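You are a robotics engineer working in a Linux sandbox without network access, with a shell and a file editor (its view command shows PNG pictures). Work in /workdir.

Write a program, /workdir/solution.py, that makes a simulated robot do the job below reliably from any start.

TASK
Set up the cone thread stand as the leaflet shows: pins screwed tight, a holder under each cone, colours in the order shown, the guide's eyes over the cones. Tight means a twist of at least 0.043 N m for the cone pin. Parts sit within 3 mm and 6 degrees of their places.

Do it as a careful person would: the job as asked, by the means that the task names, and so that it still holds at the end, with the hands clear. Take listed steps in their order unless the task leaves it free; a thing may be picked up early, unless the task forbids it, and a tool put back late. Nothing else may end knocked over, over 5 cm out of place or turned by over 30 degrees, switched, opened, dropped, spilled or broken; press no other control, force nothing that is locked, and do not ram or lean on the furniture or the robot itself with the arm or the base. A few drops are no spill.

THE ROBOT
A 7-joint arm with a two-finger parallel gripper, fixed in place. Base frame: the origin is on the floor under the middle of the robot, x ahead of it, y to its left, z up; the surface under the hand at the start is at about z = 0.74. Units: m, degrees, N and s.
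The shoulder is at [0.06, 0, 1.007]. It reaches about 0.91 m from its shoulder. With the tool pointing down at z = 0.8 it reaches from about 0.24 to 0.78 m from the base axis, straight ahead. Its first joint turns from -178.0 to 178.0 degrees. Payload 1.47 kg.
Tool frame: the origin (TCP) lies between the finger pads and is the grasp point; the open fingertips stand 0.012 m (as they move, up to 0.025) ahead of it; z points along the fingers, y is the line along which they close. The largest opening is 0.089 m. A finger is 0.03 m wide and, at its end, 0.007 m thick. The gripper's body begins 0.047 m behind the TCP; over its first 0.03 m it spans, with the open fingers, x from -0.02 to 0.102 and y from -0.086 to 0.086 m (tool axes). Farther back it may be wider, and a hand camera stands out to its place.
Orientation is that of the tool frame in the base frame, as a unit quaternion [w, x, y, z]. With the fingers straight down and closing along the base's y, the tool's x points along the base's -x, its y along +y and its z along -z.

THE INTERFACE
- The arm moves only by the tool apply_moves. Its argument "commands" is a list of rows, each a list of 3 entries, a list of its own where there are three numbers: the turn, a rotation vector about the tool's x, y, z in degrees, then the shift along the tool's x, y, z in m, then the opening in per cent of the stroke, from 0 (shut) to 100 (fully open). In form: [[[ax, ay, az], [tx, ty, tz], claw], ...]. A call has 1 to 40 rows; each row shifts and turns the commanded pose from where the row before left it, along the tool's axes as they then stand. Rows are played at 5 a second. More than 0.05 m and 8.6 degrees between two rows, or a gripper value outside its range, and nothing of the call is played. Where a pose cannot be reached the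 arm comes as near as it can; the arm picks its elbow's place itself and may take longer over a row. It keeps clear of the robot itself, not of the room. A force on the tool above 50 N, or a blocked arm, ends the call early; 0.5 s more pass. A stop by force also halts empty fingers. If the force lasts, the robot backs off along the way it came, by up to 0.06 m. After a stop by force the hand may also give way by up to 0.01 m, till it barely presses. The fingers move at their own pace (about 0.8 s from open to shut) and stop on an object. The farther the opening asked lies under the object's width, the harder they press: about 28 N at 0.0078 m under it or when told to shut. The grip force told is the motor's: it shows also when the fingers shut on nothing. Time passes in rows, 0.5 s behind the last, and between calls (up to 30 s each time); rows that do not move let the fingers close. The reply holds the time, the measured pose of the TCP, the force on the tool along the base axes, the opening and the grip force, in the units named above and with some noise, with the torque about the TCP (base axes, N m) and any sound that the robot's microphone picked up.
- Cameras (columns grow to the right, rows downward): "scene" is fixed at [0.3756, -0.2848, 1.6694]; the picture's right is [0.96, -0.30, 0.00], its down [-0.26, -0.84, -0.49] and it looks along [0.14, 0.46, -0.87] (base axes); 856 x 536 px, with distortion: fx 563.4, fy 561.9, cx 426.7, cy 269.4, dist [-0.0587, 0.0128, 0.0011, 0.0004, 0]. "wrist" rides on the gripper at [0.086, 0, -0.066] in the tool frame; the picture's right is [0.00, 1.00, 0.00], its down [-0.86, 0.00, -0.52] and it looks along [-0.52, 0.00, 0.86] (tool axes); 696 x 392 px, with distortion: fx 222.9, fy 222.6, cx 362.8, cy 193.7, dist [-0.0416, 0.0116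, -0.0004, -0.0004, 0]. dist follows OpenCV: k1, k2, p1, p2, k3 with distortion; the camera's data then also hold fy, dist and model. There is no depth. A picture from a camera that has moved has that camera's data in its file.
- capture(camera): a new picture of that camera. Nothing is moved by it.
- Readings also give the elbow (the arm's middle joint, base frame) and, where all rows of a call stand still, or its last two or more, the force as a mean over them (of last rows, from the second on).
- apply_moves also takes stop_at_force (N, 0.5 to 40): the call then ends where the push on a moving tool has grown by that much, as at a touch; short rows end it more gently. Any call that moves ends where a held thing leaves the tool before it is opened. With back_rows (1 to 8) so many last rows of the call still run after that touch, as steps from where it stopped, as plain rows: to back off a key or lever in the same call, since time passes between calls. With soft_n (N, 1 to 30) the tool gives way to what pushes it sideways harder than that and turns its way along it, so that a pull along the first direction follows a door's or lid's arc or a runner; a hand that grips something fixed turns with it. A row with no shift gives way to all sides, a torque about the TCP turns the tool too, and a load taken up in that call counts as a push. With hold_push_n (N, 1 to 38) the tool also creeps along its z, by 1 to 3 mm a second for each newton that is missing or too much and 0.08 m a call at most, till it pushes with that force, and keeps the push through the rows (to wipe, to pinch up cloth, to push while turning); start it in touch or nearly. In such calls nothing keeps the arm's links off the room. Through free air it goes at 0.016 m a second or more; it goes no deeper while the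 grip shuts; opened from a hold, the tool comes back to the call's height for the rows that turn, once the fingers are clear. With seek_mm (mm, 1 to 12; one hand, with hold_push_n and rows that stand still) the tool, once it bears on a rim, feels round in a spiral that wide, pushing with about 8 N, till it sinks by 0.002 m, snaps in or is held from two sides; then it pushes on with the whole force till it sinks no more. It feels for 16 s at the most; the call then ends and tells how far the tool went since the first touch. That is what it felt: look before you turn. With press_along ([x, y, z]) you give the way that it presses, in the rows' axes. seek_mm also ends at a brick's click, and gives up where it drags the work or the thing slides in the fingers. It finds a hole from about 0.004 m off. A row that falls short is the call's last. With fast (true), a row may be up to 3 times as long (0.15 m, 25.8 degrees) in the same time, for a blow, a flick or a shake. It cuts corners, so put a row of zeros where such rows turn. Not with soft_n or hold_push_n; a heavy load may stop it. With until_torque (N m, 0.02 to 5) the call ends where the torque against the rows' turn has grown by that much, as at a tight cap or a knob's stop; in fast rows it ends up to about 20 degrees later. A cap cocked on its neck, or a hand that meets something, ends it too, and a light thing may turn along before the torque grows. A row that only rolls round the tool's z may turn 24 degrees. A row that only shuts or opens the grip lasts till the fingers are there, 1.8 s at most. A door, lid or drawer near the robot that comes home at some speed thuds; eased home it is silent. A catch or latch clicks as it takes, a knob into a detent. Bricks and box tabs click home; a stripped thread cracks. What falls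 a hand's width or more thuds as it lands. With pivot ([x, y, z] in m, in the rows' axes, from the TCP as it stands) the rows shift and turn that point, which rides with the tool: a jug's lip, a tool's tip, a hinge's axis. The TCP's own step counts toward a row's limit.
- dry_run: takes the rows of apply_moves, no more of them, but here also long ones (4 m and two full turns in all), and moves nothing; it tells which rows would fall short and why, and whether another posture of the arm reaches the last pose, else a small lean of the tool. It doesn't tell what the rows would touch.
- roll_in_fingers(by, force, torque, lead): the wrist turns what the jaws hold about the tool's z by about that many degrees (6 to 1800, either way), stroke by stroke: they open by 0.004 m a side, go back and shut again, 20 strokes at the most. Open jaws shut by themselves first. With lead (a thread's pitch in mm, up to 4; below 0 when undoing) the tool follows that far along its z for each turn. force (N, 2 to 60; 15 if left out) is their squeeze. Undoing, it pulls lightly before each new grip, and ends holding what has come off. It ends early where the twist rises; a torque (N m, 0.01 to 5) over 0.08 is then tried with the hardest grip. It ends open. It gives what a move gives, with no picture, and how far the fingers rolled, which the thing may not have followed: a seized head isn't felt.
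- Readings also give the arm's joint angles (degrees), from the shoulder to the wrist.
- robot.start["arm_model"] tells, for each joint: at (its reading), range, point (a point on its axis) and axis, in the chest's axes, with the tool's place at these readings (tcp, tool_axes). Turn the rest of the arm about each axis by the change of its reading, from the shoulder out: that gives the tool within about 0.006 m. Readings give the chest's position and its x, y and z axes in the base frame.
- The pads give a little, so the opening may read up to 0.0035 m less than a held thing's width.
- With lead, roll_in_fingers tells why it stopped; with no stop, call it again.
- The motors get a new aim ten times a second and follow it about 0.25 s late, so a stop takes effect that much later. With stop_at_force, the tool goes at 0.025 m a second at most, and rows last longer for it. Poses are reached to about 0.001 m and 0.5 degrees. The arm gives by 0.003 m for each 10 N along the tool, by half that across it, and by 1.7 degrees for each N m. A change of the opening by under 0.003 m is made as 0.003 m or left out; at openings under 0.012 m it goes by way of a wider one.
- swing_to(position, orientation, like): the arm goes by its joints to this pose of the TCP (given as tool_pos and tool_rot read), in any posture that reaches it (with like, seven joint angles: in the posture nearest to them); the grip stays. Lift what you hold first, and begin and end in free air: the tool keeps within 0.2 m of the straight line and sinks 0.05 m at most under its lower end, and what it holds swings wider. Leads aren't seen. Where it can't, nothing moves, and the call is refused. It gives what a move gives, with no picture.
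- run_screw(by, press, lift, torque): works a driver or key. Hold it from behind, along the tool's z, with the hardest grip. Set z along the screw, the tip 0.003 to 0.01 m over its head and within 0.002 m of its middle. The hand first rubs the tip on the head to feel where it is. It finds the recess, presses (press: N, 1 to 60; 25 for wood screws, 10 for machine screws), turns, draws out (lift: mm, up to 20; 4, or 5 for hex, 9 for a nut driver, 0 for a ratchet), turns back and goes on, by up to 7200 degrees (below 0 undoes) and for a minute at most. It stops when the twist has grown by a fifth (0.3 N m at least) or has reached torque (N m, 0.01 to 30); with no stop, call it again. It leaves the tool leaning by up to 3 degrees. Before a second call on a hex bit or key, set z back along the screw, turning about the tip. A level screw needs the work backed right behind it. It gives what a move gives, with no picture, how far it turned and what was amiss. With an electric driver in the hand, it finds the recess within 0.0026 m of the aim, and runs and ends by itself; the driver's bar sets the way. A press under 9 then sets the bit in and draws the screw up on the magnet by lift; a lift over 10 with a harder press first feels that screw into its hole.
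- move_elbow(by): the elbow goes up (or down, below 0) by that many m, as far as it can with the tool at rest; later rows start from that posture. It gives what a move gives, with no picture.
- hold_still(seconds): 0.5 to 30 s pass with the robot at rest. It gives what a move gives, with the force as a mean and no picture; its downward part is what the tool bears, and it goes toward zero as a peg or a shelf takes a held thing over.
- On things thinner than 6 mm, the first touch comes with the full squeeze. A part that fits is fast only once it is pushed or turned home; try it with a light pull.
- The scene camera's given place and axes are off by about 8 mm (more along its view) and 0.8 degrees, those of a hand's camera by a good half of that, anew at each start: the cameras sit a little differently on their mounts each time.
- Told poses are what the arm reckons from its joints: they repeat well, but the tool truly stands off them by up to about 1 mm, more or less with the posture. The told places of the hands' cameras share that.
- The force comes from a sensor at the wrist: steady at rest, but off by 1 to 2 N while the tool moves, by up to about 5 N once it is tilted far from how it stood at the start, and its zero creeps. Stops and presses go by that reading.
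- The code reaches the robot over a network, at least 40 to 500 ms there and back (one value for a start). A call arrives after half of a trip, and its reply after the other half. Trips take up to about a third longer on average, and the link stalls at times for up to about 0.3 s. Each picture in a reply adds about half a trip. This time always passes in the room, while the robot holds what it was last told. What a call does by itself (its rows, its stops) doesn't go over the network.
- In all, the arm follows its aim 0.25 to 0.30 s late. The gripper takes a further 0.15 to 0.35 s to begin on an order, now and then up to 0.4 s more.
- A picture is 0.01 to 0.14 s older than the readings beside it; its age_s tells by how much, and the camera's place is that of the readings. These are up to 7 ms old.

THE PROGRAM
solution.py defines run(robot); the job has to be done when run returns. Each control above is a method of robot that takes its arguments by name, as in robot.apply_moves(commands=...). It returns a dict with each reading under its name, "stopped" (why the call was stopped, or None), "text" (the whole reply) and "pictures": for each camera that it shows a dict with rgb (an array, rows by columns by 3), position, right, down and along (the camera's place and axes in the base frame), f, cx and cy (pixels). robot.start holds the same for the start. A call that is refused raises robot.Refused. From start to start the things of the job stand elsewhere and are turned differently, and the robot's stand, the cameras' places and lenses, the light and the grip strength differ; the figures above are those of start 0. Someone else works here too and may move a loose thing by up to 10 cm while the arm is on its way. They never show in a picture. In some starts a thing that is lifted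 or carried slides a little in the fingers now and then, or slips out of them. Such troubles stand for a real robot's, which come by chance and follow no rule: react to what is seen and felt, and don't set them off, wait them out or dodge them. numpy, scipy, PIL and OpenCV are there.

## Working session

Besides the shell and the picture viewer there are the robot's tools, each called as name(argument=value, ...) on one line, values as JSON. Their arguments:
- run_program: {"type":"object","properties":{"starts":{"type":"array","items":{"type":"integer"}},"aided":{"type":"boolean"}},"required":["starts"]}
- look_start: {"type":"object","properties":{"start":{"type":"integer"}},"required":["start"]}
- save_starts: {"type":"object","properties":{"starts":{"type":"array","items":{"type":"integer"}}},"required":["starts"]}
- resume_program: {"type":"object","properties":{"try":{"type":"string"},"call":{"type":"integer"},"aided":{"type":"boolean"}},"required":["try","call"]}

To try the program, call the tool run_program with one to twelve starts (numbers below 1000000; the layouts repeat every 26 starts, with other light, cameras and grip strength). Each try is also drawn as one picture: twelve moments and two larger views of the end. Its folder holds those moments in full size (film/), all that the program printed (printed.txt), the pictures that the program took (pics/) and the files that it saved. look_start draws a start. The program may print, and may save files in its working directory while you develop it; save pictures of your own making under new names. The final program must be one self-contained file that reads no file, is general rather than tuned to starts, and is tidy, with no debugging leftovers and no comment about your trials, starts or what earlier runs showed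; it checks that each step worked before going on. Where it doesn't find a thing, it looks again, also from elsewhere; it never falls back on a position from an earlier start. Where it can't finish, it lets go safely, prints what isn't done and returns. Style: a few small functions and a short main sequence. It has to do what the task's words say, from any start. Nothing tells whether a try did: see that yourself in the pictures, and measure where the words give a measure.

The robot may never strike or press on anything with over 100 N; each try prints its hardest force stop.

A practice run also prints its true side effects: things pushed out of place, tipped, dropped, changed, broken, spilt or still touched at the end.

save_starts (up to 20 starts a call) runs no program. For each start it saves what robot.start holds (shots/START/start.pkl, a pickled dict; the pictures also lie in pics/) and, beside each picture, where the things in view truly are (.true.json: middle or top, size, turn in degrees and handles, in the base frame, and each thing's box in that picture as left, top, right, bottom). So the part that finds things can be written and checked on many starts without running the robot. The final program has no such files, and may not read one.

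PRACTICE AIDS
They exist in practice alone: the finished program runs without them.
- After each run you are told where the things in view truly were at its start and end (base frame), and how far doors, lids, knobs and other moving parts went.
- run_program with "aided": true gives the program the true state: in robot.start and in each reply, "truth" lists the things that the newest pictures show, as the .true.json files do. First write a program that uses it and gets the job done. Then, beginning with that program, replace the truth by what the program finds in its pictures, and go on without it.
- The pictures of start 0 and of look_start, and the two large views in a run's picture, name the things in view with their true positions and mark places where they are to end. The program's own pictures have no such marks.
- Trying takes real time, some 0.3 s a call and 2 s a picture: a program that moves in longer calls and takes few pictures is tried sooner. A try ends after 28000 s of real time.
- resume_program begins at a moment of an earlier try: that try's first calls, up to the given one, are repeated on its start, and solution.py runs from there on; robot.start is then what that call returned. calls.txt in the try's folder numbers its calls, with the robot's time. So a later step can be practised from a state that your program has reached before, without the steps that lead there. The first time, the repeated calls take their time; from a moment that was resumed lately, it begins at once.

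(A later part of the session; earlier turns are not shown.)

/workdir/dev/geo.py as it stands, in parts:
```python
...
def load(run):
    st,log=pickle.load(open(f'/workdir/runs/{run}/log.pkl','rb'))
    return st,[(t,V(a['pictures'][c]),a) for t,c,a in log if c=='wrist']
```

```bash
cd /workdir; sed -n '/-> mount/,$p' runs/012_start0/log.txt | cut -c1-210 | head -110
```

```text
  34.6 #20  -> mount [-5.1 -2.1  4.9] base[615.6 155.3 740.2] y-88.4 up0 s2.4
 rack[576.6 370.9 739.9] y0.3 up0 s0.0
 mast[646.6 371.3 743.9] y0.3 up0 s0.0
 pin[506.6 370.6 743.9] y0.3 up0 s0.0
 pin[551.6 370.8 743.9] y0.3 up0 s0.0
 pin[596.6 371.  743.9] y0.3 up0 s0.0
 purplecone[596.9 -38.9 740. ] y0.0 up0 s3.7
 orangecone[ 494.2 -137.9  740. ] y0.0 up0 s2.4
 creamcone[462.2  17.2 740.1] y0.0 up0 s1.9
 holder[764.1 107.  740. ] y0.0 up0 s3.4
 holder[696.4 -37.2 740. ] y0.0 up0 s3.4
 holder[436.8 189.1 740. ] y0.0 up0 s2.2
 guide[614.6 553.  740. ] y-79.3 up0 s1.4

  34.6 #20 fit pin[506.6 370.6 743.9] y0.3 up0 (-80, -19)
  34.6 #20  take pin[506.6 370.6 743.9] y0.3 up0 . 0.021
  34.6 #20   reach_round pin[506.6 370.6 743.9] y0.3 up0 .
  34.6 #20    best_grip pin[506.6 370.6 743.9] y0.3 up0 . 0.021 .
  34.6 #20     -> ['1.815', '0', '0'] cpu0.5
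  34.6 #21      . apply 24  [506.3 370.8 869.9] h0.3 t-0.3 F [-0.1 -0.2  0. ] M0.000 w37.6 J3 19 J7 46  {"joints allow a turn about the tool's z of": [140.0, -250.0]}
  60.4 #22    confirm pin[506.6 370.6 743.9] y0.3 up0
  60.4 #22     -> True pin[508.8 374.7 743.9] y0.3 up0 0.68
  60.4 #23      . apply 3  [509.3 373.7 865.7] h0.3 t0.2 F [ 0.2 -0.1 -0.3] M0.000 w37.6 J3 18 J7 46  {"joints allow a turn about the tool's z of": [140.0, -250.0]}
  61.8 #24      . apply 4 {'stop_at_force': 8} [508.7 375.3 815.3] h0.3 t0.2 F [ 0.5 -0.2  0.1] M0.000 w37.6 J3 17 J7 48  {"joints allow a turn about the tool's z of": [170.0, -250.0]}
  64.9 #25     . apply 1  [508.7 375.4 815.3] h0.3 t0.2 F [ 0.4  0.1 -0.1] M0.010 w10.1 J3 17 J7 48  {"joints allow a turn about the tool's z of": [170.0, -250.0]}
  66.5 #26    . apply 6  [508.5 375.6 870. ] h0.3 t0.2 F [ 0.2 -0.3 -0.4] M0.000 w10.1 J3 18 J7 46  {"joints allow a turn about the tool's z of": [140.0, -250.0]}
  68.3 #26  aim . 0.021
  68.3 #27     . apply 12  [594.1 234.5 847.7] h1.3 t-0.1 F [ 0.3 -0.1 -0.4] M0.000 w10.1 J3 16 J7 29  {"joints allow a turn about the tool's z of": [160.0, -230.0]}
  71.6 #28   check_load
  71.6 #28    -> load [ 0.2  0.5 71.3] [-0.1 -0.1 -0. ]
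  71.6 #28   confirm base[615.6 155.3 740.2] y-88.4 up0
  71.6 #28    -> True base[616.2 156.1 740.8] y-88.4 up0 0.81
  71.6 #28   -> [594.8 235.9 827.2] h1.7 t-0.1 cpu0.4
  71.6 #28  seat [594.8 235.9 827.2] h1.7 t-0.1 0.003
  71.6 #29     . apply 3  [594.8 235.5 837.6] h1.7 t-0.1 F [ 0.2  0.1 -1. ] M0.000 w10.1 J3 16 J7 29  {"joints allow a turn about the tool's z of": [180.0, -230.0]}
  73.2 #30     . apply 3  [594.6 235.6 833.3] h1.7 t0.1 F [ 0.4  0.  -0.7] M0.000 w10.1 J3 16 J7 28  {"joints allow a turn about the tool's z of": [180.0, -230.0]}
  74.4 #31     . apply 6 {'stop_at_force': 4} [594.6 236.3 826.3] h1.7 t-0.1 F [ 0.2 -0.5  0.1] M0.000 w10.1 J3 15 J7 29 stopped in row 6: the force on the tool changed by as much as was asked; the commanded po
  76.1 #31  let_go pin
  76.1 #32     . apply 1  [594.6 236.3 826.3] h1.7 t-0.1 F [ 0.4  0.  -0.1] M0.000 w37.6 J3 15 J7 29  {"joints allow a turn about the tool's z of": [180.0, -230.0]}
  77.5 #33     . apply 4  [594.5 236.6 881.2] h1.7 t-0.1 F [0.3 0.  0. ] M0.000 w37.6 J3 16 J7 28  {"joints allow a turn about the tool's z of": [160.0, -230.0]}
  79.0 #33 screw pin[594.9 235.5 755.8] y-88.4 up0
  79.0 #33  reach_round pin[594.9 235.5 755.8] y-88.4 up0 .
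  79.0 #34     . apply 27  [594.6 236.2 882.7] h173.7 t-0.2 F [ 0.2 -0.1  0.1] M0.000 w37.6 J3 44 J7 -133  {"joints allow a turn about the tool's z of": [330.0, -60.0]}
  85.2 #35     . move_ 0 {'by': 0.1} [595.  235.7 882.3] h173.7 t0.0 F [ 0.5 -0.2  0.1] M-0.010 w37.6 J3 16 J7 -144  {'out of reach, approached as far as the arm can': 'row 1'}
  86.5 #36   confirm pin[594.9 235.5 755.8] y-88.4 up0
  86.5 #36    -> True pin[596.1 235.4 755.8] y-88.4 up0 0.5
  86.5 #37     . apply 3  [596.1 235.5 877.2] h173.7 t-0.0 F [ 0.4 -0.4 -0.2] M0.010 w37.6 J3 16 J7 -144  {"joints allow a turn about the tool's z of": [360.0, -60.0]}
  88.0 #38     . apply 4 {'stop_at_force': 8} [595.9 235.7 827.4] h173.7 t-0.0 F [ 0.4 -0.1 -0.1] M0.000 w37.6 J3 16 J7 -143  {"joints allow a turn about the tool's z of": [360.0, -60.0]}
  91.0 #39    . apply 1  [596.  236.2 827.6] h173.8 t0.0 F [0.9 1.8 0. ] M0.010 w10.1 J3 16 J7 -143  {"joints allow a turn about the tool's z of": [360.0, -60.0]}
  92.4 #40    . apply 15 {'until_torque': 0.05} [595.7 236.6 826.8] h-126.3 t-0.4 F [1.  3.1 0.8] M0.000 w10.1 J3 -39 J7 132  {"joints allow a turn about the tool's z of": [60.0, -360.0]}
  96.9 #41    . apply 1  [595.7 235.4 825.6] h-126.4 t-0.4 F [ 0.4 -0.1 -0.5] M0.000 w21.6 J3 -39 J7 132  {"joints allow a turn about the tool's z of": [60.0, -360.0]}
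  98.1 #42    . apply 15  [596.  235.4 827.8] h174.0 t-0.2 F [ 0.7 -0.3 -0.2] M0.010 w21.6 J3 16 J7 -143  {"joints allow a turn about the tool's z of": [360.0, -60.0]}
 101.7 #43    . apply 1  [595.9 236.1 827.3] h174.0 t-0.1 F [ 1.2  1.1 -0.3] M0.010 w10.1 J3 16 J7 -143  {"joints allow a turn about the tool's z of": [360.0, -60.0]}
 103.0 #44    . apply 15 {'until_torque': 0.05} [595.6 236.4 826.4] h-126.6 t-0.4 F [ 1.3  2.1 -0.1] M0.000 w10.1 J3 -38 J7 133  {"joints allow a turn about the tool's z of": [60.0, -360.0]}
 106.6 #45    . apply 1  [595.6 235.6 826.4] h-126.1 t-0.4 F [ 0.4  0.1 -0.3] M0.000 w21.6 J3 -38 J7 133  {"joints allow a turn about the tool's z of": [60.0, -360.0]}
 108.0 #46    . apply 15  [596.  235.2 827.2] h173.7 t-0.1 F [ 0.3  0.1 -0.4] M0.000 w21.6 J3 15 J7 -143  {"joints allow a turn about the tool's z of": [360.0, -60.0]}
 111.8 #47    . apply 1  [595.9 236.3 827.3] h173.7 t-0.2 F [1.3 2.7 0. ] M0.010 w10.1 J3 16 J7 -143  {"joints allow a turn about the tool's z of": [360.0, -60.0]}
 113.2 #48    . apply 15 {'until_torque': 0.05} [595.5 236.6 826.6] h-126.5 t-0.4 F [0.7 2.6 1. ] M-0.010 w10.1 J3 -39 J7 132  {"joints allow a turn about the tool's z of": [60.0, -360.0]}
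 118.1 #49    . apply 1  [595.7 235.7 826.3] h-126.0 t0.0 F [ 0.8 -0.3 -0.2] M0.000 w21.6 J3 -39 J7 132  {"joints allow a turn about the tool's z of": [60.0, -360.0]}
 119.5 #50    . apply 15  [595.9 235.4 827.4] h173.8 t0.0 F [ 0.6 -0.3 -0.1] M0.000 w21.6 J3 16 J7 -143  {"joints allow a turn about the tool's z of": [360.0, -60.0]}
 123.2 #51    . apply 1  [596.  236.3 827.5] h173.8 t0.0 F [ 1.   2.1 -0.1] M0.000 w10.1 J3 16 J7 -143  {"joints allow a turn about the tool's z of": [360.0, -60.0]}
 124.6 #52    . apply 15 {'until_torque': 0.05} [595.8 236.5 826.6] h-126.5 t-0.4 F [1.1 2.9 1.2] M0.000 w10.1 J3 -38 J7 133  {"joints allow a turn about the tool's z of": [60.0, -360.0]}
 129.0 #53    . apply 1  [595.3 235.6 825.5] h-126.0 t0.1 F [ 0.5 -0.4 -0.1] M0.000 w21.6 J3 -38 J7 133  {"joints allow a turn about the tool's z of": [60.0, -360.0]}
 130.2 #54    . apply 15  [595.4 235.8 827.5] h173.9 t-0.1 F [ 0.6  0.1 -0.3] M0.000 w21.6 J3 17 J7 -143  {"joints allow a turn about the tool's z of": [360.0, -60.0]}
 133.9 #55    . apply 1  [595.6 236.2 827.4] h173.9 t-0.1 F [ 1.1  2.  -0.1] M0.010 w10.1 J3 17 J7 -143  {"joints allow a turn about the tool's z of": [360.0, -60.0]}
 135.3 #56    . apply 15 {'until_torque': 0.05} [595.5 236.2 826.4] h-126.6 t-0.3 F [ 1.7  3.2 -0.2] M0.010 w10.1 J3 -38 J7 133  {"joints allow a turn about the tool's z of": [60.0, -360.0]}
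 139.3 #57    . apply 1  [595.7 235.6 826.4] h-126.1 t-0.3 F [ 0.3 -0.2 -0.2] M0.000 w21.6 J3 -38 J7 133  {"joints allow a turn about the tool's z of": [60.0, -360.0]}
 140.6 #58    . apply 15  [595.7 235.6 827.9] h174.0 t-0.1 F [ 0.6  0.  -0.2] M0.000 w21.6 J3 18 J7 -143  {"joints allow a turn about the tool's z of": [360.0, -60.0]}
 144.2 #59    . apply 1  [595.5 236.2 826.8] h174.0 t-0.1 F [ 0.7  1.6 -0.2] M0.010 w10.1 J3 18 J7 -143  {"joints allow a turn about the tool's z of": [360.0, -60.0]}
 145.8 #60    . apply 40 {'until_torque': 0.05} [595.6 236.3 826. ] h-125.9 t-0.4 F [ 2.3  2.8 -0.1] M0.010 w10.1 J3 -38 J7 132  {"joints allow a turn about the tool's z of": [60.0, -360.0]}
 154.5 #61    . apply 1  [596.1 235.6 827.8] h-125.9 t0.1 F [ 0.4 -0.5 -0.2] M0.000 w21.6 J3 -38 J7 133  {"joints allow a turn about the tool's z of": [60.0, -360.0]}
 155.7 #62    . apply 15  [595.4 235.8 828.6] h174.2 t0.0 F [ 0.5  0.  -0.2] M0.000 w21.6 J3 16 J7 -143  {"joints allow a turn about the tool's z of": [360.0, -60.0]}
 159.4 #63    . apply 1  [595.6 236.4 828.8] h174.2 t0.0 F [0.8 1.4 0.1] M0.000 w10.1 J3 16 J7 -143  {"joints allow a turn about the tool's z of": [360.0, -60.0]}
 160.8 #64    . apply 40 {'until_torque': 0.05} [595.3 236.3 827.7] h-125.6 t-0.3 F [ 1.6  0.4 -0.2] M0.000 w10.1 J3 -38 J7 132  {"joints allow a turn about the tool's z of": [60.0, -360.0]}
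 170.2 #65    . apply 1  [595.5 235.4 828.6] h-125.6 t-0.3 F [ 0.1 -0.2  0. ] M-0.010 w21.6 J3 -38 J7 132  {"joints allow a turn about the tool's z of": [60.0, -360.0]}
 172.4 #66    . apply 15  [595.6 235.3 829.9] h174.5 t-0.1 F [ 0.4 -0.2 -0.1] M0.000 w21.6 J3 17 J7 -144  {"joints allow a turn about the tool's z of": [360.0, -50.0]}
 176.1 #67    . apply 1  [595.4 236.3 829.9] h174.5 t-0.1 F [ 1.2  2.1 -0.1] M0.010 w10.1 J3 17 J7 -144  {"joints allow a turn about the tool's z of": [360.0, -50.0]}
 177.3 #68    . apply 40 {'until_torque': 0.05} [595.5 236.6 829.8] h122.4 t-0.0 F [0.4 0.8 0.5] M-0.070 w10.1 J3 7 J7 -96 stopped in row 8: the torque grew by the amount asked; the commanded pose is now the me
 179.5 #69    . apply 3  [595.6 236.7 829.8] h117.5 t-0.0 F [0.6 0.9 0. ] M0.040 w10.1 J3 6 J7 -91  {"joints allow a turn about the tool's z of": [300.0, -110.0]}
 180.8 #70    . apply 3  [595.6 236.8 829.8] h112.6 t-0.0 F [ 0.7  0.5 -0.1] M0.060 w10.1 J3 5 J7 -86  {"joints allow a turn about the tool's z of": [290.0, -120.0]}
 182.0 #71    . apply 3  [595.7 237.  829.7] h107.6 t-0.0 F [ 0.7  0.3 -0.1] M0.050 w10.1 J3 4 J7 -82  {"joints allow a turn about the tool's z of": [290.0, -120.0]}
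 183.2 #72    . apply 3  [595.8 236.9 829.7] h102.8 t-0.0 F [ 0.4 -0.3 -0.1] M0.060 w10.1 J3 4 J7 -78  {"joints allow a turn about the tool's z of": [280.0, -130.0]}
 184.5 #73    . apply 3  [595.8 237.2 829.7] h97.9 t0.2 F [ 1.5  1.8 -0.1] M0.090 w10.1 J3 3 J7 -73  {"joints allow a turn about the tool's z of": [280.0, -130.0]}
 185.7 #73  let_go pin
 185.7 #74     . apply 1  [595.6 236.3 829.8] h97.5 t0.2 F [ 0.5 -0.1 -0.3] M-0.010 w37.6 J3 3 J7 -73  {"joints allow a turn about the tool's z of": [280.0, -130.0]}
 187.1 #75     . apply 4  [595.6 236.5 885.1] h97.5 t0.2 F [ 0.2  0.  -0.3] M-0.010 w37.6 J3 3 J7 -73  {"joints allow a turn about the tool's z of": [280.0, -110.0]}
 188.6 #75 fit pin[551.6 370.8 743.9] y0.3 up0 (0, -19)
 188.6 #75  take pin[551.6 370.8 743.9] y0.3 up0 . 0.021
 188.6 #75   reach_round pin[551.6 370.8 743.9] y0.3 up0 .
 188.6 #75    best_grip pin[551.6 370.8 743.9] y0.3 up0 . 0.021 .
 188.6 #75     -> ['1.898', '30', '0'] cpu0.7
 188.6 #76      . apply 14  [551.8 370.5 870.4] h30.3 t-0.1 F [ 0.6  0.  -0.1] M-0.010 w37.6 J3 -3 J7 6  {"joints allow a turn about the tool's z of": [190.0, -200.0]}
 192.7 #77    confirm pin[551.6 370.8 743.9] y0.3 up0
 192.7 #77     -> True pin[553.6 374.2 743.9] y0.3 up0 0.75
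 192.7 #78      . apply 3  [553.3 375.  865.1] h30.4 t0.3 F [ 0.3  0.  -0.2] M0.000 w37.6 J3 -3 J7 6  {"joints allow a turn about the tool's z of": [190.0, -200.0]}
 194.2 #79      . apply 4 {'stop_at_force': 8} [553.2 373.8 815.1] h30.3 t-0.2 F [ 0.3  0.  -0.2] M0.000 w37.6 J3 -4 J7 5  {"joints allow a turn about the tool's z of": [190.0, -210.0]}
 197.2 #80     . apply 1  [553.2 373.9 815.2] h30.3 t-0.2 F [ 0.2 -0.1 -0.3] M0.000 w10.1 J3 -4 J7 5  {"joints allow a turn about the tool's z of": [190.0, -210.0]}
 198.6 #81    . apply 6  [553.  373.8 870.6] h30.3 t-0.2 F [ 0.6 -0.1 -0.4] M-0.010 w10.1 J3 -4 J7 5  {"joints allow a turn about the tool's z of": [190.0, -200.0]}
 200.4 #81  aim . 0.021
 200.4 #82     . apply 13  [596.5 155.3 847.6] h1.6 t-0.2 F [ 0.  -0.3 -0.5] M0.000 w10.1 J3 -14 J7 10  {"joints allow a turn about the tool's z of": [190.0, -220.0]}
 204.0 #83   check_load
 204.0 #83    -> load [ 1.1  0.7 71.3] [ -0.4  -0.1 -30. ]
 204.0 #83   confirm base[616.2 156.1 740.8] y-88.4 up0
 204.0 #83    -> True base[615.1 156.  740.4] y-88.3 up0 0.71
 204.0 #83   -> [595.5 156.  826.7] h1.6 t-0.4 cpu0.5
 204.0 #83  seat [595.5 156.  826.7] h1.6 t-0.4 0.003
 204.0 #84     . apply 3  [595.7 156.2 837.7] h1.6 t-0.2 F [ 0.3 -0.4 -0.7] M0.000 w10.1 J3 -14 J7 9  {"joints allow a turn about the tool's z of": [190.0, -220.0]}
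 205.5 #85     . apply 3  [595.9 156.1 832.8] h1.6 t-0.2 F [ 0.3 -0.4 -0.4] M0.000 w10.1 J3 -14 J7 9  {"joints allow a turn about the tool's z of": [190.0, -220.0]}
 206.8 #86     . apply 6 {'stop_at_force': 4} [595.6 156.5 826.4] h1.6 t-0.8 F [0.4 0.2 0.3] M0.000 w10.1 J3 -13 J7 9 stopped in row 5: the force on the tool changed by as much as was asked; the commanded pose 
 208.3 #86  let_go pin
```

```bash
cd /workdir && cat > lg.sh <<'E'
#!/bin/sh
# lg.sh run fromcall tocall : compact log
sed -E 's/\{"joints allow[^}]*\}//; s/stopped in row ([0-9]+): the force on the tool changed.*/FORCE@\1/; s/stopped in row ([0-9]+): the torque grew.*/TORQUE@\1/; s/ +/ /g; s/stop_at_force/saf/; s/until_torque/ut/; s/ up0//; s/\. apply/./' /workdir/runs/$1/log.txt | awk -v a=$2 -v b=$3 '{n=substr($2,2)+0; if($2 !~ /^#/) n=l; l=n; if(n>=a&&n<=b) print}' | cut -c1-${4:-190}
E
chmod +x lg.sh; ./lg.sh 012_start0 116 146; echo; ./lg.sh 012_start0 170 220 | grep -v best_grip
```

```text
 290.3 #116 . 15 [597.5 154.7 827.4] h166.6 t-0.1 F [0.4 0.2 0. ] M-0.020 w21.6 J3 10 J7 -146 
 293.9 #117 . 1 [597.9 156.2 827.5] h166.7 t-0.1 F [ 2.5 2.6 -0.1] M-0.010 w10.1 J3 10 J7 -146 
 295.1 #118 . 40 {'ut': 0.05} [597.8 156.8 826.8] h-133.2 t0.1 F [ 0.8 3.3 -0.1] M-0.010 w10.1 J3 -44 J7 130 
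 303.8 #119 . 1 [597.5 154.2 827.8] h-133.2 t0.1 F [ 0.2 0.2 -0.4] M-0.020 w21.6 J3 -44 J7 130 
 305.0 #120 . 15 [597.3 154.4 828.7] h167.1 t-0.0 F [-0.1 -0.2 -0.2] M-0.010 w21.6 J3 9 J7 -147 
 308.6 #121 . 1 [597.7 156.3 828.9] h167.1 t-0.1 F [1.5 2.8 0.2] M-0.020 w10.1 J3 10 J7 -147 
 310.1 #122 . 40 {'ut': 0.05} [597.6 156.2 828.8] h117.9 t0.1 F [ 0.3 0.6 -0.2] M-0.040 w10.1 J3 2 J7 -101 TORQUE@8
 312.2 #123 . 3 [597.6 156.2 828.8] h113.2 t-0.1 F [ 0.2 -0.1 -0.3] M0.040 w10.1 J3 1 J7 -96 
 313.4 #124 . 3 [597.6 156.2 828.8] h108.4 t-0.0 F [ 0.1 0.2 -0.3] M0.040 w10.1 J3 1 J7 -92 
 314.7 #125 . 3 [597.6 156.4 828.8] h103.5 t-0.1 F [ 0.5 -0.1 -0.2] M0.060 w10.1 J3 -0 J7 -87 
 315.9 #126 . 3 [597.5 156.5 828.8] h98.4 t-0.0 F [ 0.1 0.6 -0.4] M0.020 w10.1 J3 -1 J7 -82 
 317.2 #127 . 3 [597.6 156.3 828.8] h93.4 t0.1 F [ 0.6 -0.2 -0.4] M0.070 w10.1 J3 -2 J7 -78 
 318.4 #127 let_go pin
 318.4 #128 . 1 [597.6 156.3 828.8] h93.4 t0.1 F [ 0.5 -0.1 -0.3] M-0.020 w37.6 J3 -2 J7 -78 
 319.6 #129 . 4 [597. 155.6 883.8] h93.4 t0.1 F [ 0. 0.2 -0.5] M-0.010 w37.6 J3 -1 J7 -78 
 321.1 #129 fit pin[596.6 371. 743.9] y0.3 (80, -19)
 321.1 #129 take pin[596.6 371. 743.9] y0.3 . 0.021
 321.1 #129 reach_round pin[596.6 371. 743.9] y0.3 .
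 321.1 #129 best_grip pin[596.6 371. 743.9] y0.3 . 0.021 .
 321.1 #129 -> ['3.246', '45', '15'] cpu0.8
 321.1 #130 . 15 [594.4 368.4 872.7] h45.4 t15.0 F [-0.1 0.2 -0.2] M-0.020 w37.6 J3 -2 J7 -16 
 325.6 #131 confirm pin[596.6 371. 743.9] y0.3
 325.6 #131 -> True pin[599.1 373.8 743.9] y0.3 0.58
 325.6 #132 . 3 [596.3 371.4 868.9] h44.9 t15.0 F [-0.1 -0.1 -0.1] M-0.010 w37.6 J3 -2 J7 -15 
 327.0 #133 . 4 {'saf': 8} [596.4 370.8 817.7] h45.4 t15.0 F [0.1 0.2 0. ] M-0.010 w37.6 J3 -1 J7 -16 
 330.1 #134 . 1 [596.3 370.9 817.8] h45.4 t15.0 F [0.1 0.4 0.1] M-0.010 w10.1 J3 -1 J7 -16 
 331.5 #135 . 6 [597.1 370.7 873.5] h45.2 t14.9 F [ 0. 0.1 -0.4] M-0.020 w10.1 J3 -1 J7 -16 
 333.3 #135 aim . 0.021
 333.3 #136 . 18 [594.6 75.4 849.7] h2.1 t14.9 F [-0.3 0.5 -0.3] M-0.030 w10.1 J3 -16 J7 3 
 337.9 #137 check_load
 337.9 #137 -> load [-14.9 0.9 72.4] [ 14.7 -0.1 -45.1]
 337.9 #137 confirm base[615.1 156. 740.4] y-88.3
 337.9 #137 -> True base[614.7 155.3 739.7] y-88.4 0.89
 337.9 #137 -> [593.9 75.5 828.5] h1.7 t14.7 cpu0.5
 337.9 #137 seat [593.9 75.5 828.5] h1.7 t14.7 0.003
 337.9 #138 . 3 [594.1 75.7 840.5] h1.6 t14.9 F [-0.2 0.5 -0.5] M-0.030 w10.1 J3 -16 J7 4 
 339.4 #139 . 3 [593.8 75.6 834.4] h1.5 t14.6 F [ 0.2 0.9 -0.6] M-0.050 w10.1 J3 -16 J7 3 
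 340.7 #140 . 6 {'saf': 4} [593.6 76. 829.2] h1.5 t14.6 F [-0.5 0.2 0.2] M0.000 w10.1 J3 -16 J7 3 FORCE@4
 342.1 #140 let_go pin
 342.1 #141 . 1 [593.5 75.5 829.2] h1.6 t14.6 F [ 0. 0.6 -0.1] M-0.030 w37.6 J3 -16 J7 3 
 343.3 #142 . 4 [593.4 75.1 884.6] h1.5 t14.6 F [-0.1 0.5 -0.4] M-0.030 w37.6 J3 -17 J7 5 
 344.8 #142 screw pin[598. 74.8 754.7] y-88.4
 344.8 #142 reach_round pin[598. 74.8 754.7] y-88.4 .
 344.8 #143 . 25 [598.2 75.3 881.3] h158.2 t-0.1 F [ 0.4 -0.1 -0.4] M-0.010 w37.6 J3 4 J7 -149 
 350.5 #144 confirm pin[598. 74.8 754.7] y-88.4
 350.5 #144 -> True pin[599.6 74.8 754.7] y-88.4 0.63
 350.5 #145 . 3 [599.6 75.1 875.6] h157.6 t-0.1 F [ 0.1 -0.1 0.2] M-0.010 w37.6 J3 4 J7 -149 
 351.9 #146 . 4 {'saf': 8} [599.5 74.4 826.2] h158.2 t-0.2 F [ 0.3 0.2 -0.2] M-0.010 w37.6 J3 1 J7 -149 

 424.7 #170 . 15 [599.8 73.9 827.9] h158.3 t-0.1 F [0.2 0.6 0.1] M-0.020 w21.6 J3 4 J7 -148 
 428.3 #171 . 1 [600.5 75.7 827.7] h158.4 t-0.2 F [ 1.9 2.5 -0.4] M-0.010 w10.1 J3 4 J7 -148 
 429.8 #172 . 40 {'ut': 0.05} [600. 77.3 827. ] h-141.4 t0.1 F [ 3.2 4.9 -0.5] M-0.020 w10.1 J3 -47 J7 130 
 440.0 #173 . 1 [600.1 77.2 827.1] h-141.6 t-0.0 F [ 0.1 0.2 -0.3] M-0.020 w21.6 J3 -47 J7 130 
 441.9 #174 . 15 [599.8 74.2 829.1] h158.6 t-0.0 F [0.5 0.1 0.1] M-0.020 w21.6 J3 5 J7 -148 
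 445.5 #175 . 1 [600.2 76. 829.1] h158.7 t-0.0 F [ 1.6 2.8 -0.3] M-0.020 w10.1 J3 5 J7 -149 
 446.7 #176 . 40 {'ut': 0.05} [599.6 75.2 829.1] h111.2 t0.0 F [ 0.4 1.9 -0.3] M-0.070 w10.1 J3 -1 J7 -104 TORQUE@8
 448.8 #177 . 3 [599.5 75.2 829.1] h106.3 t0.0 F [-0.3 0.9 -0.2] M0.020 w10.1 J3 -2 J7 -99 
 450.1 #178 . 3 [599.4 75.2 829.1] h101.3 t0.0 F [-0.2 0.4 -0.7] M0.060 w10.1 J3 -3 J7 -94 
 451.3 #178 let_go pin
 451.3 #179 . 1 [599.4 75.1 829.1] h101.3 t0.0 F [ 0.2 0.4 -0.4] M-0.010 w37.6 J3 -3 J7 -94 
 452.7 #180 . 4 [599.4 75.6 884.2] h101.3 t0.0 F [ 0.2 -0.1 -0.2] M-0.010 w37.6 J3 -2 J7 -94 
 454.2 #180 fit holder[764.1 107. 740. ] y0.0 (-80, -19)
 454.2 #180 take holder[764.1 107. 740. ] y0.0 . 0.090
 454.2 #180 reach_round holder[764.1 107. 740. ] y0.0 .
 454.2 #180 -> ['2.970', '15', '15'] cpu0.9
 454.2 #181 . 17 [760.8 105.2 832.9] h15.0 t15.1 F [-0.5 1. 0.1] M-0.050 w66.8 J3 -15 J7 -17 
 459.1 #182 confirm holder[764.1 107. 740. ] y0.0
 459.1 #182 -> True holder[761. 107.6 740.1] y0.0 0.75
 459.1 #183 . 3 [757.8 106.8 828.9] h15.0 t15.1 F [-0.3 0.2 0.2] M-0.020 w66.8 J3 -15 J7 -17 
 460.6 #184 . 4 {'saf': 8} [756.4 106.4 778.6] h15.0 t15.1 F [-0.4 0.6 0.5] M-0.040 w66.8 J3 -13 J7 -18 
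 463.6 #185 . 1 [756.4 106.4 778.7] h15.0 t15.0 F [-0.4 0.7 0.2] M-0.040 w38.0 J3 -13 J7 -18 
 465.8 #186 . 6 [757.3 106.6 833.4] h15.0 t15.0 F [-0.1 0.5 -0.1] M-0.030 w38.0 J3 -14 J7 -16 
 467.6 #186 aim . 0.090
 467.6 #187 . 11 [588.9 235.8 886.1] h-13.5 t15.0 F [-0.4 0.6 -0.1] M-0.030 w38.0 J3 -29 J7 40 
 470.7 #188 . move_ 0 {'by': 0.1} [589. 235.9 886.3] h-13.5 t15.0 F [-0.2 0.4 0. ] M-0.020 w38.0 J3 -29 J7 40 {'out of reach, approached as far as the arm can': 'row 1'}
 471.6 #189 check_load
 471.6 #189 -> load [-5.5 0.8 38.7] [ 15.3 -0.1 -15. ]
 471.6 #189 confirm base[614.7 155.3 739.7] y-88.4
 471.6 #189 -> True base[616.1 155.6 741.5] y-88.4 0.89
 471.6 #189 -> [590.2 236.9 798.3] h-13.4 t15.3 cpu0.4
 471.6 #189 seat [590.2 236.9 798.3] h-13.4 t15.3 0.072
 471.6 #190 . 3 [590.5 236.4 878.4] h-13.4 t15.0 F [-0.3 0.5 0. ] M-0.030 w38.0 J3 -29 J7 40 
 473.2 #191 . 3 [590. 236.9 873.1] h-13.4 t15.5 F [-0.3 0.5 0.6] M-0.030 w38.0 J3 -29 J7 40 
 474.4 #192 . 29 {'saf': 4} [590.2 237. 865.9] h-13.4 t15.5 F [-0.5 0.8 0.2] M-0.030 w38.0 J3 -28 J7 40 FORCE@5
 476.0 #193 . 5 {'seek_mm': 2} [589.5 238.1 796.7] h-13.6 t15.8 F [-0.2 0.2 0.9] M-0.030 w38.0 J3 -25 J7 40 stopped in row 5: it sank and bears again, or is held from two sides; the commande
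 483.4 #193 let_go holder
 483.4 #194 . 1 [589.5 238.1 796.7] h-13.6 t15.8 F [-0.3 0.6 0.2] M-0.030 w66.8 J3 -25 J7 40 
 484.8 #195 . 4 [589.7 238. 852. ] h-13.6 t15.7 F [-0.4 0.5 0. ] M-0.030 w67.1 J3 -28 J7 41 
 486.2 #195 fit holder[696.4 -37.2 740. ] y0.0 (0, -19)
 486.2 #195 take holder[696.4 -37.2 740. ] y0.0 . 0.090
 486.2 #195 reach_round holder[696.4 -37.2 740. ] y0.0 .
 486.2 #195 -> ['4.080', '330', '15'] cpu0.8
 486.2 #196 . 14 [693.6 -34.9 832.8] h-30.1 t15.1 F [-0.3 0.4 0.2] M-0.010 w67.1 J3 -29 J7 20 
 490.5 #197 . move_ 0 {'by': 0.1} [693.7 -35. 833.3] h-30.1 t15.1 F [0. 1.2 0. ] M-0.050 w67.1 J3 -21 J7 26 {'out of reach, approached as far as the arm can': 'row 1'}
 491.6 #198 confirm holder[696.4 -37.2 740. ] y0.0
 491.6 #198 -> True holder[696.3 -35.3 740.1] y0.0 0.81
 491.6 #199 . 3 [693.1 -33.8 828.2] h-30.0 t15.0 F [-0.4 0.6 0.2] M-0.020 w67.1 J3 -20 J7 26 
 493.1 #200 . move_ 0 {'by': 0.1} [693.2 -33.8 828.4] h-30.0 t15.0 F [-0.3 0.6 0. ] M-0.030 w67.1 J3 -20 J7 26 {'out of reach, approached as far as the arm can': 'row 1'}
 494.0 #201 . 4 {'saf': 8} [692.5 -33.7 778.3] h-30.1 t15.1 F [0. 0.5 0.4] M-0.030 w67.1 J3 -19 J7 26 
 497.0 #202 . 1 [692.5 -33.7 778.2] h-30.1 t15.1 F [-0.1 0.7 0.3] M-0.040 w37.6 J3 -19 J7 26 
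 498.4 #203 . 6 [692.5 -33.8 833.6] h-30.1 t15.1 F [-0.3 0.8 -0.2] M-0.030 w37.6 J3 -21 J7 26 
 500.3 #203 aim . 0.090
 500.3 #204 . 14 [592.5 153. 887.4] h31.6 t15.2 F [-0.3 0.5 -0.1] M-0.030 w37.6 J3 -3 J7 -24 
 503.9 #205 check_load
 503.9 #205 -> load [-6.7 0.7 37.3] [14.7 0.2 30.1]
 503.9 #205 confirm base[616.1 155.6 741.5] y-88.4
 503.9 #205 -> True base[615.8 154.9 740.6] y-88.3 0.76
 503.9 #205 -> [593.8 153.5 796.3] h31.6 t14.7 cpu0.3
 503.9 #205 seat [593.8 153.5 796.3] h31.6 t14.7 0.072
 503.9 #206 . 3 [594.4 153.3 876.4] h31.6 t14.9 F [-0.5 0.5 0. ] M-0.030 w37.6 J3 -3 J7 -23 
 505.4 #207 . 3 [593.7 153.9 871.4] h31.6 t14.9 F [-0.3 0.2 0.3] M-0.020 w37.6 J3 -3 J7 -23 
 506.7 #208 . 29 {'saf': 4} [593.9 153.6 865.1] h31.7 t14.2 F [0. 0.7 0.7] M-0.020 w37.6 J3 -3 J7 -23 FORCE@5
 508.3 #209 . 5 {'seek_mm': 2} [593.6 153.6 796.2] h31.5 t14.4 F [0.1 0.9 0.9] M-0.020 w37.3 J3 -1 J7 -26 stopped in row 5: it sank and bears again, or is held from two sides; the commanded 
 515.0 #209 let_go holder
 515.0 #210 . 1 [593.6 153.5 796.1] h31.5 t14.4 F [-0.1 0.4 0.7] M-0.020 w67.1 J3 -1 J7 -26 
 516.5 #211 . 4 [593.4 153.9 851. ] h31.5 t14.4 F [-0.2 0.7 -0.2] M-0.040 w67.1 J3 -2 J7 -23 
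 517.9 #211 fit holder[436.8 189.1 740. ] y0.0 (80, -19)
 517.9 #211 take holder[436.8 189.1 740. ] y0.0 . 0.090
 517.9 #211 reach_round holder[436.8 189.1 740. ] y0.0 .
 517.9 #211 -> ['2.682', '30', '15'] cpu1.2
 517.9 #212 . 11 [433.8 186.8 833. ] h30.2 t15.1 F [-0.2 0.4 0. ] M-0.030 w67.1 J3 3 J7 -7 
 521.9 #213 confirm holder[436.8 189.1 740. ] y0.0
 521.9 #213 -> True holder[437.1 190.6 740.2] y0.0 0.78
 521.9 #214 . 3 [433.6 189.2 828.6] h29.7 t15.1 F [-0.1 0.5 0.2] M-0.030 w67.1 J3 4 J7 -5 
 523.4 #215 . 4 {'saf': 8} [433.9 188.8 778.1] h30.2 t15.0 F [-0.2 0.3 0. ] M-0.020 w67.1 J3 4 J7 -7 
 526.4 #216 . 1 [433.8 188.8 778.2] h30.2 t15.0 F [-0.2 0.5 0.1] M-0.030 w0.0 J3 4 J7 -7 
 528.3 #216 let_go holder
 528.3 #217 . 1 [433.8 188.8 778.2] h30.2 t15.0 F [-0.4 0.4 0.3] M-0.030 w66.8 J3 4 J7 -7 
 529.9 #218 . 4 [433.7 188.4 833.8] h30.2 t15.0 F [-0.4 0.3 0.2] M-0.020 w67.1 J3 4 J7 -7 
 531.3 #218 !! TROUBLE the fingers missed the holder
 531.3 #218 Traceback (most recent call last):
 File "solution.py", line 1005, in run
 try:_run(_R(robot))
 ~~~~^^^^^^^^^^^
 File "solution.py", line 946, in run
 bench.fit(bench.loose(HOLDER), at)
 ~~~~~~~~~^^^^^^^^^^^^^^^^^^^^^^^^^
 File "solution.py", line 982, in g
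 r=f(*a,**k)
 File "solution.py", line 904, in fit
 self.take(part, goals, rise)
 ~~~~~~~~~^^^^^^^^^^^^^^^^^^^
 File "solution.py", line 982, in g
 r=f(*a,**k)
 File "solution.py", line 843, in take
 raise Trouble(f"the fingers missed the {part.kind.name}")
<run_path>.Trouble: the fingers missed the holder
```

```bash
cd /workdir && ./lg.sh 012_start6 60 210 | grep -E "ut'|TORQUE|seat|FORCE|screw|seek|load" | cut -c1-150
```

```text
 156.5 #65 . 15 {'ut': 0.05} [210.7 382.6 826.2] h-4.6 t-0.1 F [-1.8 -2.4 1.8] M-0.010 w10.0 J3 92 J7 119 
 168.7 #69 . 15 {'ut': 0.05} [211. 382.6 826.1] h-4.7 t-0.1 F [-2.9 -0.5 -0.3] M0.000 w10.0 J3 92 J7 119 
 179.9 #73 . 40 {'ut': 0.05} [210.8 382.8 826.4] h-4.5 t0.1 F [-2.8 0.2 -0.3] M0.000 w10.0 J3 92 J7 119 
 197.9 #77 . 40 {'ut': 0.05} [210.8 382.8 827.4] h-4.0 t-0.2 F [-2.9 -0.5 0.1] M0.000 w10.0 J3 93 J7 119 
 214.4 #81 . 40 {'ut': 0.05} [210.8 383.3 828.9] h58.2 t0.1 F [-2.3 0.5 0. ] M-0.070 w9.7 J3 96 J7 60 TORQUE@32
 265.1 #105 check_load
 265.1 #105 -> load [-0.9 0.6 70.8] [ 0.3 0. -30. ]
 265.1 #105 seat [273.9 433.6 826.2] h129.4 t0.3 0.003
 268.9 #108 . 6 {'saf': 4} [273.8 433.7 826.1] h129.1 t0.2 F [-0.1 0.2 0.1] M0.010 w10.0 J3 23 J7 -59 FORCE@5
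 274.1 #110 screw pin[274.7 433.6 755.4] y39.3
 285.3 #116 . 15 {'ut': 0.05} [273.4 433.8 826.3] h43.6 t-0.1 F [-0.9 0.2 0.1] M0.020 w10.0 J3 7 J7 22 TORQUE@9
 314.0 #132 . 15 {'ut': 0.05} [273.7 433.6 827.3] h-17.0 t-0.4 F [ 0. -0.1 3.2] M0.020 w10.0 J3 56 J7 100 
 326.2 #136 . 15 {'ut': 0.05} [273.5 433.6 827.6] h-17.0 t-0.3 F [0. 0. 3.] M0.020 w10.0 J3 57 J7 101 
 339.1 #140 . 15 {'ut': 0.05} [273.4 433.6 827.9] h-16.9 t-0.2 F [-0.7 -1.1 2.5] M0.010 w10.0 J3 57 J7 101 
 350.7 #144 . 15 {'ut': 0.05} [273. 433.3 827.5] h-106.4 t-0.2 F [-2.5 -0.2 -0.6] M0.020 w10.0 J3 87 J7 -146 TORQUE@3
 375.8 #160 . 40 {'ut': 0.05} [272.9 433.4 826.8] h-12.6 t-0.4 F [-2.5 -0.4 -0.3] M0.000 w10.0 J3 89 J7 121 
 395.1 #164 . 40 {'ut': 0.05} [273. 433.2 828.3] h-12.6 t-0.2 F [-0.3 1.3 -0.1] M0.000 w10.0 J3 92 J7 123 
 414.6 #168 . 40 {'ut': 0.05} [272.9 433.4 829. ] h-12.3 t-0.1 F [ 0.1 0.9 -2.9] M0.020 w10.0 J3 96 J7 124 
 432.0 #172 . 40 {'ut': 0.05} [272.2 433.4 831.5] h-101.4 t-0.5 F [-1.2 0. -0.6] M-0.020 w10.0 J3 104 J7 -146 TORQUE@5
 456.8 #188 . 40 {'ut': 0.05} [272.3 433.2 831.6] h-72.9 t-0.7 F [-0.7 -0.2 -0.4] M-0.030 w10.0 J3 104 J7 -175 TORQUE@2
 bench.screw(pin)
 File "solution.py", line 929, in screw
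```

```bash
cd /workdir && python3 - <<'E'
import pickle,numpy as np
st,log=pickle.load(open('runs/010_start0/log.pkl','rb'))
seen=set()
for t,c,a in log:
    if 'text' in a and tuple(a.keys()) not in seen:
        seen.add(tuple(a.keys()));print([k for k in a.keys()]);print(a['text'][:900]);print()
E
grep -n "mean" dev/ex*.py | head; grep -h "mean" runs/00[5-9]_start0/printed.txt | head -3 | cut -c1-600
```

```text
['stopped', 'text', 'taken', 'truth', 'pictures']
taken

dev/ex4.py:10:        a=h.call('apply_moves',commands=Z(5),hold_push_n=n,seek_mm=mm,**k);print('seek',h.p,a['text'].split('chest axes')[1].split('\n')[1:],a.get('mean force'))
 t: 31.6 | tool_pos: [0.5941, 0.2359, 0.8328] | ft_force: [0.3, 0.2, 0.2] | mean force: [-1.23, -0.11, 7.01] | moment: [0.03, 0.02, 0.0] | grip_width: 0.0101 | finger_force: 28.3 | joint angles: [31.0, 29.6, -8.3, 100.3, 5.4, 49.2, 0.3] | joints allow a turn about the tool's z of: [200.0, -210.0] | the tool went since the first touch: [-0.0007, -0.0003, -0.0001] | stopped in row 5: it sank and bears again, or is held from two sides; the commanded pose is now the measured one 6.74
 t: 39.1 | tool_pos: [0.5956, 0.237, 0.8325] | ft_force: [0.6, 0.0, 0.1] | mean force: [-0.38, 0.29, 0.1] | moment: [0.01, 0.09, 0.0] | grip_width: 0.0157 | finger_force: 0.1 | joint angles: [39.6, 31.0, -18.4, 99.7, 12.5, 50.0, 85.9] | fingers rolled: 90.0 | strokes: 2 5.02
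 t: 88.5 | tool_pos: [0.5953, 0.2371, 0.83] | ft_force: [0.2, -0.7, -0.1] | mean force: [0.61, -0.16, -0.26] | moment: [0.11, 0.02, 0.01] | grip_width: 0.0157 | finger_force: 0.0 | joint angles: [33.9, 30.4, -11.6, 99.9, 7.7, 49.2, 88.9] | fingers rolled: 720.0 | strokes: 6 30.59
```

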